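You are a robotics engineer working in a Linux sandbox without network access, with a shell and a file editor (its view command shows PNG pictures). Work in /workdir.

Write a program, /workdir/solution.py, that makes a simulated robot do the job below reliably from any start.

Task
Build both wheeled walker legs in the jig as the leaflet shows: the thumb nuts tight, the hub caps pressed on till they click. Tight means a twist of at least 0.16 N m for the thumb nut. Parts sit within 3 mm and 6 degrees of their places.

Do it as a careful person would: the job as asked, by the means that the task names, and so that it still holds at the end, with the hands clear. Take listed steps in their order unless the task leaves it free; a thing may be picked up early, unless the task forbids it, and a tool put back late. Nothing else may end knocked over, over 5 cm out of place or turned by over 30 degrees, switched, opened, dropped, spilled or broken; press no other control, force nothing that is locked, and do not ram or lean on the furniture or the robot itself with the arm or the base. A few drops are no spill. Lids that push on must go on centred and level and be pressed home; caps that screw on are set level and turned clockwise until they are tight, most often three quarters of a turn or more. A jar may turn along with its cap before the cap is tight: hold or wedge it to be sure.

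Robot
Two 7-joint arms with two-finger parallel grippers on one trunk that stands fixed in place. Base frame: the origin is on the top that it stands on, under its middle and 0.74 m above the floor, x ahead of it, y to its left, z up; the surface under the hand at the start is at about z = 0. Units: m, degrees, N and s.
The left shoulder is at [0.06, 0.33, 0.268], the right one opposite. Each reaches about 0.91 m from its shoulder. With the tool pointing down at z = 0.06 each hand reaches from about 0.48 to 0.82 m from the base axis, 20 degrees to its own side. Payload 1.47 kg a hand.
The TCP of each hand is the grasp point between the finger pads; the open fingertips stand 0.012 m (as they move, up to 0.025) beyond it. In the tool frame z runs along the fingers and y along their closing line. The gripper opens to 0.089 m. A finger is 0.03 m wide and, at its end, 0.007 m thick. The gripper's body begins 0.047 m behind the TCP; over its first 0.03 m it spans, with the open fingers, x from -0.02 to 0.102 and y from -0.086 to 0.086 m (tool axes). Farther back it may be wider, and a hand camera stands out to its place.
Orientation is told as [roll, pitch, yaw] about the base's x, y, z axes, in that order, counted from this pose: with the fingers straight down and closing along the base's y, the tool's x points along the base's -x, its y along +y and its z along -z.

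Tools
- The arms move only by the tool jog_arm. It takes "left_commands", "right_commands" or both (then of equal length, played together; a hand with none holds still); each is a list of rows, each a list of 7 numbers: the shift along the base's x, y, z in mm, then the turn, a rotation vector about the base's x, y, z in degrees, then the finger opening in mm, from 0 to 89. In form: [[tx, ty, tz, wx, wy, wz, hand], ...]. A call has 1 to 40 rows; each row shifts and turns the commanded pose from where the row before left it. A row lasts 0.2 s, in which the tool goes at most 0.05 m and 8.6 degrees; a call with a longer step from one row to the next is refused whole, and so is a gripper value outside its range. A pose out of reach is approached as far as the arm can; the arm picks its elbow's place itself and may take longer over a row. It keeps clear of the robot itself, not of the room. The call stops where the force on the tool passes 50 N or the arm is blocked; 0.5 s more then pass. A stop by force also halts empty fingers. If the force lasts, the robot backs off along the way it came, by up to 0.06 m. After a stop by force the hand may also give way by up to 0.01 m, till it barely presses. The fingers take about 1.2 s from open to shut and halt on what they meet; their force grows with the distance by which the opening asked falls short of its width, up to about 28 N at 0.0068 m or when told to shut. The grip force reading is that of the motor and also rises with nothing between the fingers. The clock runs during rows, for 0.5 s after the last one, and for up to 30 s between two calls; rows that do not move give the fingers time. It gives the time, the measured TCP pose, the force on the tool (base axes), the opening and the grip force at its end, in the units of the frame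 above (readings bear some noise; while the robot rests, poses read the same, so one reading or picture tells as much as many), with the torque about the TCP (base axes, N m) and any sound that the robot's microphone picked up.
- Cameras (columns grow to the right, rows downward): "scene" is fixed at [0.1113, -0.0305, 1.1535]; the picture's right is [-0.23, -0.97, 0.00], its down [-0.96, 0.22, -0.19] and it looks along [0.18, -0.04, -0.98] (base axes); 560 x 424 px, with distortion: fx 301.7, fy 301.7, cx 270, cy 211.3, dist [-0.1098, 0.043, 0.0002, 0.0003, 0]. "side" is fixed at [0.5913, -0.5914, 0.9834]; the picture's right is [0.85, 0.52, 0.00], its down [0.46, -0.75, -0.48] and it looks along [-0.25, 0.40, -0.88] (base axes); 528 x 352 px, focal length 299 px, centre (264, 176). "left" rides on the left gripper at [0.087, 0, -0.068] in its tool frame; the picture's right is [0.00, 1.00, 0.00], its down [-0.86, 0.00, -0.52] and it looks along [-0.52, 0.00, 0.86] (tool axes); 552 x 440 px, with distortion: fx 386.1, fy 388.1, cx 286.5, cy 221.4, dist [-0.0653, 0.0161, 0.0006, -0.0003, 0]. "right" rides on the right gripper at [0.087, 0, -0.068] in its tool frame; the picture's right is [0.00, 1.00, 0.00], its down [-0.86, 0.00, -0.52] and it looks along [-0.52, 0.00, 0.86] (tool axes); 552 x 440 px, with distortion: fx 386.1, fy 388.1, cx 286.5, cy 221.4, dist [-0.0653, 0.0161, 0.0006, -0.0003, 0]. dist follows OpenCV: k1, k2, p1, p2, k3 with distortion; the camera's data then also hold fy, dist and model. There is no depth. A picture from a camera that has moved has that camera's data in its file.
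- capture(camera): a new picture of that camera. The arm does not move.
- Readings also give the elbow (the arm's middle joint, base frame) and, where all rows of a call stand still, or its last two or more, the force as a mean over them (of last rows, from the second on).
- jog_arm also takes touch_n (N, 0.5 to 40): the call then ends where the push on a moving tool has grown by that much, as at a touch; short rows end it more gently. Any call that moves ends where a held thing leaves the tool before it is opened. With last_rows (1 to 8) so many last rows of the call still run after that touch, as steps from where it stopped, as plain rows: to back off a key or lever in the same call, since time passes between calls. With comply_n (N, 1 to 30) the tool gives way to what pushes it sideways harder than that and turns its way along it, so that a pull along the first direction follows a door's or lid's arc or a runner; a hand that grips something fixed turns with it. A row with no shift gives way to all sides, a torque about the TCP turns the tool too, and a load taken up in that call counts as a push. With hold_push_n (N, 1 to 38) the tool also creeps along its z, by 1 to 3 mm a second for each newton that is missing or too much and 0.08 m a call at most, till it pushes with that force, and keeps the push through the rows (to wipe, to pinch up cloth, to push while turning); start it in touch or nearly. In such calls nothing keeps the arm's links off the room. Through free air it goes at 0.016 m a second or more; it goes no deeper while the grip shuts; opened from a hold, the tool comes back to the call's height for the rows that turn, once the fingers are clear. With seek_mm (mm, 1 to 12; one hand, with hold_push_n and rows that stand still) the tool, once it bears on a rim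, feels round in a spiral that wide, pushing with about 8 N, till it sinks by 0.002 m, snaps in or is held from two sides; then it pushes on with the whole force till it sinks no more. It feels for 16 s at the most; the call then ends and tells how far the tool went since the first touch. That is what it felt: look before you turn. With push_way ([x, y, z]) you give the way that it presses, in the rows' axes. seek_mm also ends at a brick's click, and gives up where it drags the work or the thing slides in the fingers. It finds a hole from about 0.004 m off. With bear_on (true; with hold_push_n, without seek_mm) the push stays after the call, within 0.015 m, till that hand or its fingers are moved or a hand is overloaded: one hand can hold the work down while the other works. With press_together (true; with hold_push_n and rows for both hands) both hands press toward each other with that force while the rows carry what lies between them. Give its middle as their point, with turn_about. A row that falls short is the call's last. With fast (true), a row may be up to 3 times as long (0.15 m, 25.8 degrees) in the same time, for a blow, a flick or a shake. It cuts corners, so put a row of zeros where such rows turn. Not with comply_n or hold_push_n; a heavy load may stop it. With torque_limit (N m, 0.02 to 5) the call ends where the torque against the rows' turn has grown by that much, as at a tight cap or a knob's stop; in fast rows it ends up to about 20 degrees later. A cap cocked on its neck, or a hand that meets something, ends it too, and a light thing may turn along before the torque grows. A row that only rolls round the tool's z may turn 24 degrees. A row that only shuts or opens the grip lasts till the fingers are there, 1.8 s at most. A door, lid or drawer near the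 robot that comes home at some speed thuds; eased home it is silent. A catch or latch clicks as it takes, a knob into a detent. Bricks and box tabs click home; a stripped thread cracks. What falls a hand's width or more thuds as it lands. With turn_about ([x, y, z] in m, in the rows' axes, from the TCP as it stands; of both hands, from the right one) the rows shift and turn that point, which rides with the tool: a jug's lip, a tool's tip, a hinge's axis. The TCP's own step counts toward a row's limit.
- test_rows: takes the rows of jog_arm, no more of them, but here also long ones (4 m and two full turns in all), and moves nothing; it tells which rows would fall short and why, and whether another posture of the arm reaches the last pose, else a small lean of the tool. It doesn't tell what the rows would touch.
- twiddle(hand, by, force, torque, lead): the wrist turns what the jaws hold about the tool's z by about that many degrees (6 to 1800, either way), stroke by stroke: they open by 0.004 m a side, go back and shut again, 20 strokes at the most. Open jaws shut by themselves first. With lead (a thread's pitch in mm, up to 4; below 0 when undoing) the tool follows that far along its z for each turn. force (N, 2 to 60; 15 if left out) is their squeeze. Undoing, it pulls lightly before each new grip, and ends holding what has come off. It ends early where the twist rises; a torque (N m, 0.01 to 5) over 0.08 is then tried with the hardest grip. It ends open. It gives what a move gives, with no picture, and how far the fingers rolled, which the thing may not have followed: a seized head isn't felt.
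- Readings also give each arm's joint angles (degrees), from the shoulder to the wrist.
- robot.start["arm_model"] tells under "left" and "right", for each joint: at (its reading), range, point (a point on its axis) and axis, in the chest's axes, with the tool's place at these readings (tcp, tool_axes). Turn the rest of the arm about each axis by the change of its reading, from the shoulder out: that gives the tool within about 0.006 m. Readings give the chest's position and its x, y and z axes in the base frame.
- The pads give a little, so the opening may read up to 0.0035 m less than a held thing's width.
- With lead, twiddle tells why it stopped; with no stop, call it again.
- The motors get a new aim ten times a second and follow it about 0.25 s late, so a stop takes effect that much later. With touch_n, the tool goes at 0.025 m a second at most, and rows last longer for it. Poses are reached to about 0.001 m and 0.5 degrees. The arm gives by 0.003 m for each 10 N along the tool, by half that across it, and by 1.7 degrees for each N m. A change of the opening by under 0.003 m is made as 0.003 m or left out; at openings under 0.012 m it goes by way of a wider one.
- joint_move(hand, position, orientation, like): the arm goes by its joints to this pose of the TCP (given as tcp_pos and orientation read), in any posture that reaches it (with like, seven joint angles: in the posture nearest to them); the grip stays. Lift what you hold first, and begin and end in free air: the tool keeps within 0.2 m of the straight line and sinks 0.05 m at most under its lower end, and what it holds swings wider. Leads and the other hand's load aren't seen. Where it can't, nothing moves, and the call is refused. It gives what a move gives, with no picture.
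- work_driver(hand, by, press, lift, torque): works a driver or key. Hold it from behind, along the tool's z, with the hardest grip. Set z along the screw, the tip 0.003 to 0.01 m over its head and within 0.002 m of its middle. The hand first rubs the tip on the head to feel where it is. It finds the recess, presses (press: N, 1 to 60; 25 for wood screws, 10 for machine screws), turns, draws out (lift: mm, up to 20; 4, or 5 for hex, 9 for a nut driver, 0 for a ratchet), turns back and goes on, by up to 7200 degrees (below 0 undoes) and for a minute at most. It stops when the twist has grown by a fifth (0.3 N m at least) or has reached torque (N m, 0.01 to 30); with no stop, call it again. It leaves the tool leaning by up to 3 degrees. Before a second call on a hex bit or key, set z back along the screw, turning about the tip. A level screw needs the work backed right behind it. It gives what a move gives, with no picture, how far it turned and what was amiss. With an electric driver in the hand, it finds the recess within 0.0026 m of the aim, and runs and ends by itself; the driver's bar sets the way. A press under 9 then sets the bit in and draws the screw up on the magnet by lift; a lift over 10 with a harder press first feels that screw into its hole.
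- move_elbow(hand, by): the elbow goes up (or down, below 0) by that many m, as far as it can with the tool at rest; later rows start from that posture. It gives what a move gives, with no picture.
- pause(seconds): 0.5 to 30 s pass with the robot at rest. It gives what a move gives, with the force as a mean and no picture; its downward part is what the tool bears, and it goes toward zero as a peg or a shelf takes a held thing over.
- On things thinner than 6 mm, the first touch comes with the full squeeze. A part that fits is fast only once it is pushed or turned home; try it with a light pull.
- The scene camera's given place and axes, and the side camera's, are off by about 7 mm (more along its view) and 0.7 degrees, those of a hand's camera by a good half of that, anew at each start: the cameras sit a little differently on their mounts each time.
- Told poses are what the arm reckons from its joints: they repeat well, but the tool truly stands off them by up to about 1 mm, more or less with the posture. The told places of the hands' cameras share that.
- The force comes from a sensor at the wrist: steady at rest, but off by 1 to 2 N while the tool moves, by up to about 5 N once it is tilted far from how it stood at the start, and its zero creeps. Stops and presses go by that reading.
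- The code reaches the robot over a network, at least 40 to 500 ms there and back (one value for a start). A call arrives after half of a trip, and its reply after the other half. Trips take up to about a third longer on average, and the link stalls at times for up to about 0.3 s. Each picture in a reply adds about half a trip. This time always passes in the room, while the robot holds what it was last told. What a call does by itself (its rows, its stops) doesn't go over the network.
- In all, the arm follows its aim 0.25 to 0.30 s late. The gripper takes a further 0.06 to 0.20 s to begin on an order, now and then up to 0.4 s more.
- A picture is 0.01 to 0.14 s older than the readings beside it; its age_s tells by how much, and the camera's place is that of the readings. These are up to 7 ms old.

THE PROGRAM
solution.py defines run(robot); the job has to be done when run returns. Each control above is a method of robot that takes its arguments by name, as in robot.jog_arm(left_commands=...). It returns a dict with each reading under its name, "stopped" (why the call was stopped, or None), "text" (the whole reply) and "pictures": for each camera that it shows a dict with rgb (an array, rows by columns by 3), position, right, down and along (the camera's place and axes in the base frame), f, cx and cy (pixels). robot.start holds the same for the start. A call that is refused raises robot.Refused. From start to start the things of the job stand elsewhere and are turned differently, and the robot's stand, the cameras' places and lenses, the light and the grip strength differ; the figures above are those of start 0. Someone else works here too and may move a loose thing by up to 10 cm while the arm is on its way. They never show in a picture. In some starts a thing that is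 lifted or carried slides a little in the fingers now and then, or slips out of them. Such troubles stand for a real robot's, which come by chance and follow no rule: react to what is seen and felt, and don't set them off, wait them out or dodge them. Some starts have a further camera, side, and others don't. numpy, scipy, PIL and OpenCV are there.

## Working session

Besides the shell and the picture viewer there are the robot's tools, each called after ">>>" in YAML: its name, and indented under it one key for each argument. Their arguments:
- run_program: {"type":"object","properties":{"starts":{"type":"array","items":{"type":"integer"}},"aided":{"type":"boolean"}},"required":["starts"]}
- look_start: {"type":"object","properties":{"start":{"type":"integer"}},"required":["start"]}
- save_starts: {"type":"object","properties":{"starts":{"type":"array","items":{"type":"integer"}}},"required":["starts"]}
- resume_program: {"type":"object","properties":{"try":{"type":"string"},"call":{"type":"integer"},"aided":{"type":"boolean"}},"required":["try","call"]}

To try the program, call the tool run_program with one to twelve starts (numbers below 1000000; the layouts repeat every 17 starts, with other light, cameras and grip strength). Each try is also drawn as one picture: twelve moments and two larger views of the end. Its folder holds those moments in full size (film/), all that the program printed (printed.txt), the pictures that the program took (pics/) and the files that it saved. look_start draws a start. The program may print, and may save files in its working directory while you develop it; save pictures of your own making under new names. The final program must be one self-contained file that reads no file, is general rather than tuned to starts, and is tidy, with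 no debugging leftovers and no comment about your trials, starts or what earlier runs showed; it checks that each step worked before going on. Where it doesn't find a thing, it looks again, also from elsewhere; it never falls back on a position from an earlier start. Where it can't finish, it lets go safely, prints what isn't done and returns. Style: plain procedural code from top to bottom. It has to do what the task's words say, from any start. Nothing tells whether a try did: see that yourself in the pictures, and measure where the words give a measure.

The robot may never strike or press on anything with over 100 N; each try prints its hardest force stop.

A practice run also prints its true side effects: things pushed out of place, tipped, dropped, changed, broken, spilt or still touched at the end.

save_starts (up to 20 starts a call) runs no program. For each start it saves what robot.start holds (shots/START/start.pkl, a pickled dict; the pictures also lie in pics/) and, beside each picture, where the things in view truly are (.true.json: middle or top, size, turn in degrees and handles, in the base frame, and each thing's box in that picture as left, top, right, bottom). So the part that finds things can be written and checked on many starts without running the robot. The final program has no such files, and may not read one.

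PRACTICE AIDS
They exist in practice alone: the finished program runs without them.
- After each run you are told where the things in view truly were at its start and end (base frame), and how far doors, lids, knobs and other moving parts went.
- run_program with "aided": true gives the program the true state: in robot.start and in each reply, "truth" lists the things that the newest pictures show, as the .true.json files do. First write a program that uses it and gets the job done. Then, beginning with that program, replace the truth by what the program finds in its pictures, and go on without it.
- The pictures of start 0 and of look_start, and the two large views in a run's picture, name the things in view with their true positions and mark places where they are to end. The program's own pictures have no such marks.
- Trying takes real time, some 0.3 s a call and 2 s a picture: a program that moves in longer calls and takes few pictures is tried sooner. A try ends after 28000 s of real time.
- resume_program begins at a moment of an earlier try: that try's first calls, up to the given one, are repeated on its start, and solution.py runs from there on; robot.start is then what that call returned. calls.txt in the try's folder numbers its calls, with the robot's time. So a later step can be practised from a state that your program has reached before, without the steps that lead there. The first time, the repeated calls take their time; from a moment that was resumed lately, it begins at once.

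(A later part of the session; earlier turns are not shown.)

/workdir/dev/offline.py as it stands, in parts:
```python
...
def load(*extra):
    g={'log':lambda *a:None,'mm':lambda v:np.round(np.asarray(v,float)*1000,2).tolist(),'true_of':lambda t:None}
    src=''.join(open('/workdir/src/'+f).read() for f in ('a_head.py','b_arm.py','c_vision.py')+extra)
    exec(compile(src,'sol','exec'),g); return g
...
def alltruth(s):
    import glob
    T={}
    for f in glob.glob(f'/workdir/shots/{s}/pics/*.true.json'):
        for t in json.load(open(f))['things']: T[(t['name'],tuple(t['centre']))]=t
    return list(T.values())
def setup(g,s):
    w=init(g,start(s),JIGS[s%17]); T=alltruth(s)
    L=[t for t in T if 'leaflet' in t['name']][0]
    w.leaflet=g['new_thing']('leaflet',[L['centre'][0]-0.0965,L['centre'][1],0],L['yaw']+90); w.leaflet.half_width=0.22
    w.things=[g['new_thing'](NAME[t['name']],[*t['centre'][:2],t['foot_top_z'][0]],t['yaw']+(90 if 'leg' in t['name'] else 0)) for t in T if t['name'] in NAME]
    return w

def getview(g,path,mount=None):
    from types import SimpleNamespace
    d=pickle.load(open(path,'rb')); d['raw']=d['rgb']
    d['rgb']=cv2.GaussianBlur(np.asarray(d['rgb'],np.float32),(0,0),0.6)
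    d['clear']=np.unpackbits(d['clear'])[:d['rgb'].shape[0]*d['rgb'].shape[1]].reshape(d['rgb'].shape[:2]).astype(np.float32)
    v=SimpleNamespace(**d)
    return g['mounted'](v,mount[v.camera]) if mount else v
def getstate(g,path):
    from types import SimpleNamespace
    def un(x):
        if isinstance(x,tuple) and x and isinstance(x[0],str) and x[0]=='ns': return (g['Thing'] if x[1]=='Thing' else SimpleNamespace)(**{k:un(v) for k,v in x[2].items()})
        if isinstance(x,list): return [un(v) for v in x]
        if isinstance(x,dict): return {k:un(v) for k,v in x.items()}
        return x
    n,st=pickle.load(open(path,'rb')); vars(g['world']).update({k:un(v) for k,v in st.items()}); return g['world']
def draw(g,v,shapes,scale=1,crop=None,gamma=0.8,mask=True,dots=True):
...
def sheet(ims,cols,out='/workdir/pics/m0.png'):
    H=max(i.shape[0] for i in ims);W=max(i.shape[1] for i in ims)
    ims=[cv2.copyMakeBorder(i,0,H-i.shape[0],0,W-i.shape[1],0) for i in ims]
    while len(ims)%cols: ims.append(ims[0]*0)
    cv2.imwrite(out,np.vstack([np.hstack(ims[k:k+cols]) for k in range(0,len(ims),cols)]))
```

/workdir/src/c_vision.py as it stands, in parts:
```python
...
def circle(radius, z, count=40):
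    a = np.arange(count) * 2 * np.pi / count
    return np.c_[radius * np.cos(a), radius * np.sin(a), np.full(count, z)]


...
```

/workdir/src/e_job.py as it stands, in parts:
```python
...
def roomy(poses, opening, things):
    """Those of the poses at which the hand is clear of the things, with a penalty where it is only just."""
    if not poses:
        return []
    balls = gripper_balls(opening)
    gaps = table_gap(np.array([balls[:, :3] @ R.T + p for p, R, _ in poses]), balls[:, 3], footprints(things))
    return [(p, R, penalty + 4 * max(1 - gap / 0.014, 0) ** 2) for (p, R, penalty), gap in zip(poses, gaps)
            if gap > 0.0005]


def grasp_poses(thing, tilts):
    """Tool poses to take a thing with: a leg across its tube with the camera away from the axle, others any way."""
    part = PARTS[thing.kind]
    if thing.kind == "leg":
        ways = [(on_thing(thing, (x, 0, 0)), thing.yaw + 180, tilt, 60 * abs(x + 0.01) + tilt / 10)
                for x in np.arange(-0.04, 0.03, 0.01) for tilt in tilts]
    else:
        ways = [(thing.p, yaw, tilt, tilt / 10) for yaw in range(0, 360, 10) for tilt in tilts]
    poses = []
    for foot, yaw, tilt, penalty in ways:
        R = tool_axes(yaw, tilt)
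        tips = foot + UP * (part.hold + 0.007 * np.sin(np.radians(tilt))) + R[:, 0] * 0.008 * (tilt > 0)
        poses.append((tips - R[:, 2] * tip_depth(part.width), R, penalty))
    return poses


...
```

```bash
cd /workdir/dev && ls ../runs/012_start10/ ../shots/10/pics && cat > t23.py <<'E'
from offline import *
import glob
g=load('d_find.py','e_job.py')
setup(g,10)
ims=[]
for f in sorted(glob.glob('/workdir/runs/012_start*/view_*.pkl')):
    v=getview(g,f)
    uv=g['project'](v,np.array([[0.0,0,0.06],[0.06,0,0.095],[0,0,0]]))
    z=(np.array([0.03,0,0.06])-v.p)@v.R[:,2]
    if z>0.05 and (uv>10).all() and (uv<[540,430]).all():
        print(f,v.p,z); 
        ims.append(draw(g,v,[],1,None,gamma=0.6,mask=False))
sheet(ims[:6],3)
E
python3 t23.py
```

```text
../runs/012_start10/:
calls.txt
film
film.png
pics
printed.txt
solution.py
state_0.pkl
view_0004.pkl
view_0008.pkl
view_0012.pkl
view_0016.pkl
view_0021.pkl
view_0026.pkl
view_0032.pkl
view_0036.pkl
view_0040.pkl
view_0046.pkl
view_0051.pkl
view_0056.pkl
view_0060.pkl
view_0068.pkl
view_0072.pkl
view_0075.pkl
view_0080.pkl
view_0083.pkl
view_0091.pkl

../shots/10/pics:
000_left.json
000_left.png
000_left.true.json
000_right.json
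000_right.png
000_right.true.json
000_scene.json
000_scene.png
000_scene.true.json
000_side.json
000_side.png
000_side.true.json
/workdir/runs/012_start10/view_0012.pkl [0.241 0.144 0.253] 0.2839514237737715
/workdir/runs/012_start10/view_0040.pkl [0.242 0.145 0.253] 0.2851363507645724
/workdir/runs/012_start10/view_0068.pkl [ 0.386 -0.18   0.359] 0.4404819863010722
/workdir/runs/012_start10/view_0080.pkl [0.165 0.077 0.356] 0.2922286700746063
/workdir/runs/012_start10/view_0091.pkl [-0.086 -0.15   0.359] 0.31492164849353044
/workdir/runs/012_start13/view_0008.pkl [ 0.34  -0.152  0.253] 0.314026113830948
/workdir/runs/012_start13/view_0064.pkl [ 0.254 -0.448  0.367] 0.49691804237161796
/workdir/runs/012_start13/view_0080.pkl [0.171 0.015 0.279] 0.23010793173896707
/workdir/runs/012_start5/view_0058.pkl [0.312 0.377 0.357] 0.4469591937328917
```

View /workdir/pics/m0.png

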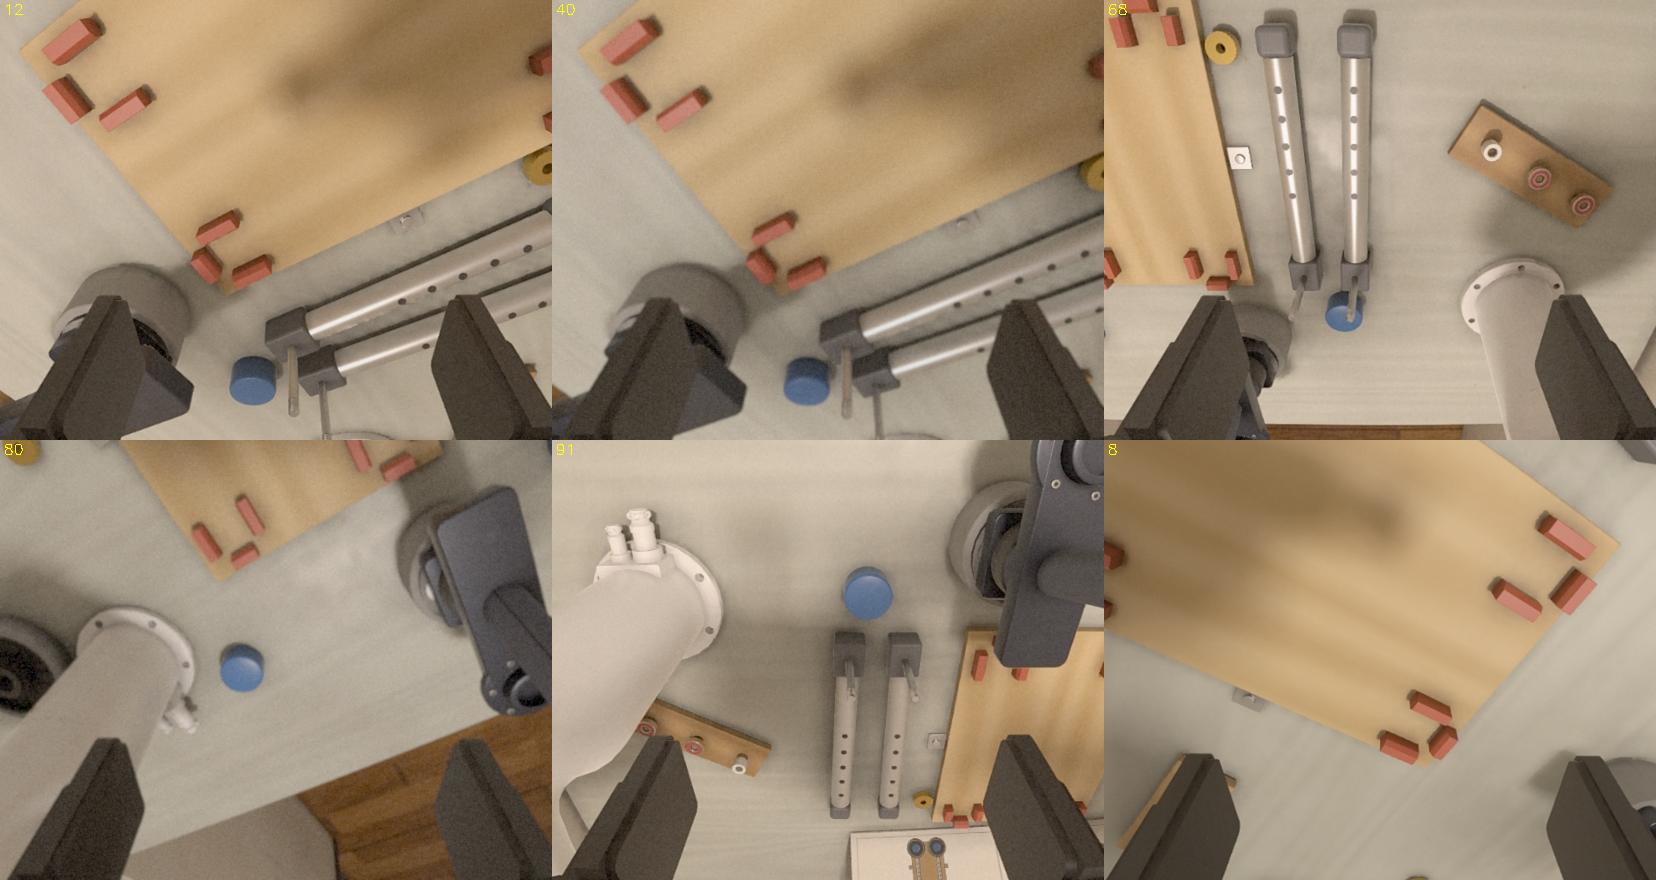

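```bash
cd /workdir/dev && cat > t23.py <<'E'
from offline import *
import glob
g=load('d_find.py','e_job.py')
L=[('012_start10',80),('012_start10',91),('012_start13',64),('012_start13',80),('012_start5',58),('012_start10',12)]
ims=[]
for r,n in L:
    w=getstate(g,f'/workdir/runs/{r}/state_0.pkl')
    v=getview(g,f'/workdir/runs/{r}/view_{n:04d}.pkl',w.mount)
    shapes=[g['box'](-0.1,0.08,-0.025,0.025,0.10,0.105),g['lathe']((0.05,0),(0.05,0.035))]
    c=g['project'](v,np.array([0.02,0,0.07]))
    ims.append(draw(g,v,shapes,2,(c,130),gamma=0.55,mask=False)); print(r,n,c-130)
sheet(ims,3)
E
python3 t23.py
```

```text
012_start10 80 [342.103  -7.911]
012_start10 91 [346.19   15.508]
012_start13 64 [330.216 271.318]
012_start13 80 [-52.28   33.153]
012_start5 58 [-93.851 243.979]
012_start10 12 [ -4.113 237.561]
```

View /workdir/pics/m0.png

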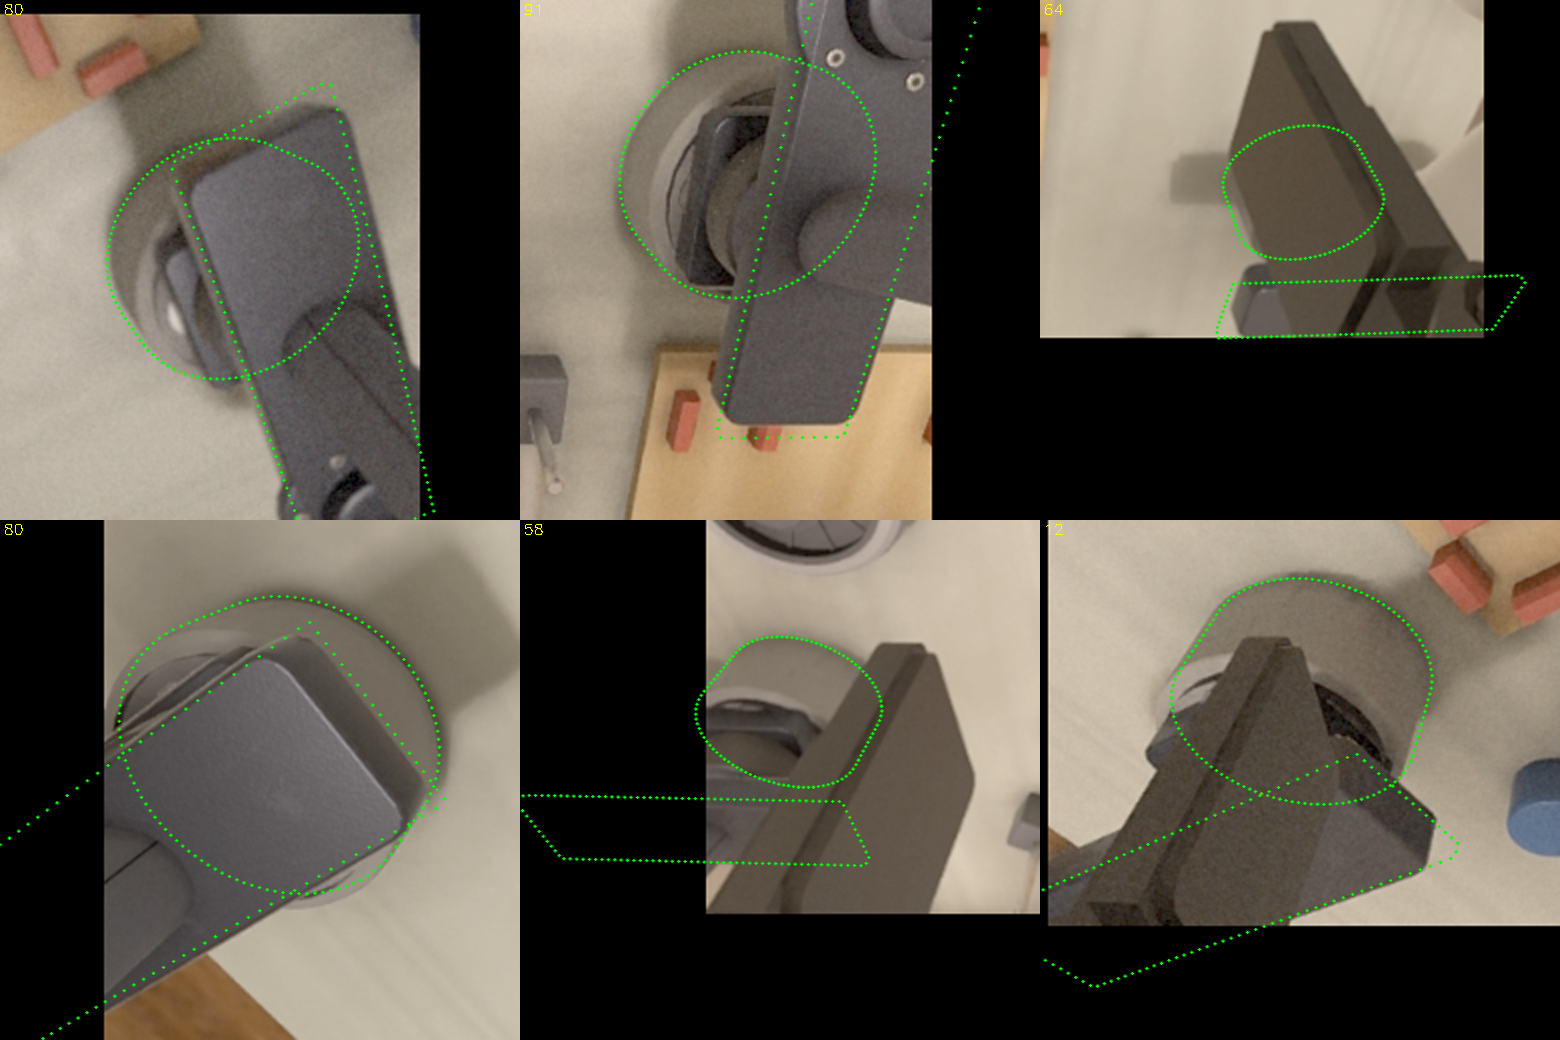

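```bash
cd /workdir/dev && cat > t24.py <<'E'
from offline import *
from scipy.optimize import least_squares
g=load('d_find.py','e_job.py')
def V(r,n):
    w=getstate(g,f'/workdir/runs/{r}/state_0.pkl'); return getview(g,f'/workdir/runs/{r}/view_{n:04d}.pkl',w.mount)
top=[(V('012_start10',80),(342,-7),(255,146)),(V('012_start10',91),(346,15),(270,423)),(V('012_start13',80),(-52,33),(340,222))]
bot=[(V('012_start13',80),(-52,33),(368,192)),(V('012_start10',12),(-4,237),(372,275))]
def res(x,obs):
    out=[]
    for v,o,p in obs:
        p=np.array(o)+(np.array(p)+0.5)/2-0.5
        uv=g['project'](v,np.array([[x[0],y,x[1]] for y in np.linspace(-0.03,0.03,600)]))
        out.append(np.linalg.norm(uv-p,axis=1).min())
    return out
for obs in (top,bot):
    best=min((sum(np.square(res((x,z),obs))),x,z) for x in np.arange(0.05,0.09,0.0005) for z in np.arange(0.06,0.13,0.001)); print(best)
for s in range(17):
    T=alltruth(s); j=[t for t in T if 'jig' in t['name']]; print(s,j[0]['centre'] if j else None)
E
python3 t24.py; grep -n "robot's stand\|stand" ../runs/012_start10/printed.txt | head -3; cat ../runs/012_start10/printed.txt | cut -c1-200 | tail -8
```

```text
(np.float64(17.42263536163092), np.float64(0.07250000000000002), np.float64(0.10800000000000004))
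(np.float64(0.11434792249847309), np.float64(0.07300000000000002), np.float64(0.09100000000000003))
0 None
1 None
2 None
3 None
4 None
5 None
6 None
7 None
8 None
9 None
10 None
11 None
12 None
13 None
14 None
15 None
16 None
wall start 22:42:15
[85 t141 r327] OFF right [154. -78. -30.  85. -75. 150. -86.] [ 124.2  -54.   -52.8   89.4  -48.3  119.7 -102.9] None
[91 t153 r358] mounts {'left': ([-0.56, 0.63, -0.3], array([-0.0758, -0.2721,  0.4268])), 'right': ([-0.1, -0.49, 1.74], array([-0.4274, -0.2357, -0.4007]))} jig [239.37, 89.41, 0.0] 0.330948345856547
[91 t153 r358] CHECKPOINT 0
wall end 22:48:13 cpu 17.568479794
```

```bash
cd /workdir/dev && cat > t25.py <<'E'
from offline import *
g=load('d_find.py','e_job.py')
ims=[]
for s in range(17):
    w=setup(g,s); im=np.full((330,520,3),255,np.uint8)
    P=lambda p:(int(260-(p[1]-w.jig.p[1])*400),int(165+(w.jig.p[0]-0.0-p[0])*400-10))
    for r in g['footprints'](w.things):
        x,y,yaw,a,b,rad,top=r
        if rad: cv2.circle(im,P((x,y)),max(1,int(rad*400)),(200,0,0) if rad>0.02 else (0,140,200),1)
        else: cv2.polylines(im,[np.array([P(g['spin'](yaw)[:2,:2]@[i*a,j*b]+[x,y]) for i,j in ((1,1),(1,-1),(-1,-1),(-1,1))])],True,(0,0,0))
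    for c,r in (((0.06,0.33),0.064),((0.06,-0.33),0.064),((0,0),0.05)): cv2.circle(im,P(c),int(r*400),(0,0,255),2)
    cv2.polylines(im,[np.array([P(g['on_thing'](w.leaflet,(x,y,0))) for x,y in ((0,-.21),(0,.21),(.188,.21),(.188,-.21))])],True,(0,160,0))
    cv2.rectangle(im,P(w.jig.p+[0.4,0.632,0]),P(w.jig.p-[0.44,0.632,0]),(120,120,120))
    cv2.putText(im,str(s),(12,30),0,0.8,(0,0,0),2); ims.append(im)
sheet(ims,4)
E
python3 t25.py
```

```text
(no output)
```

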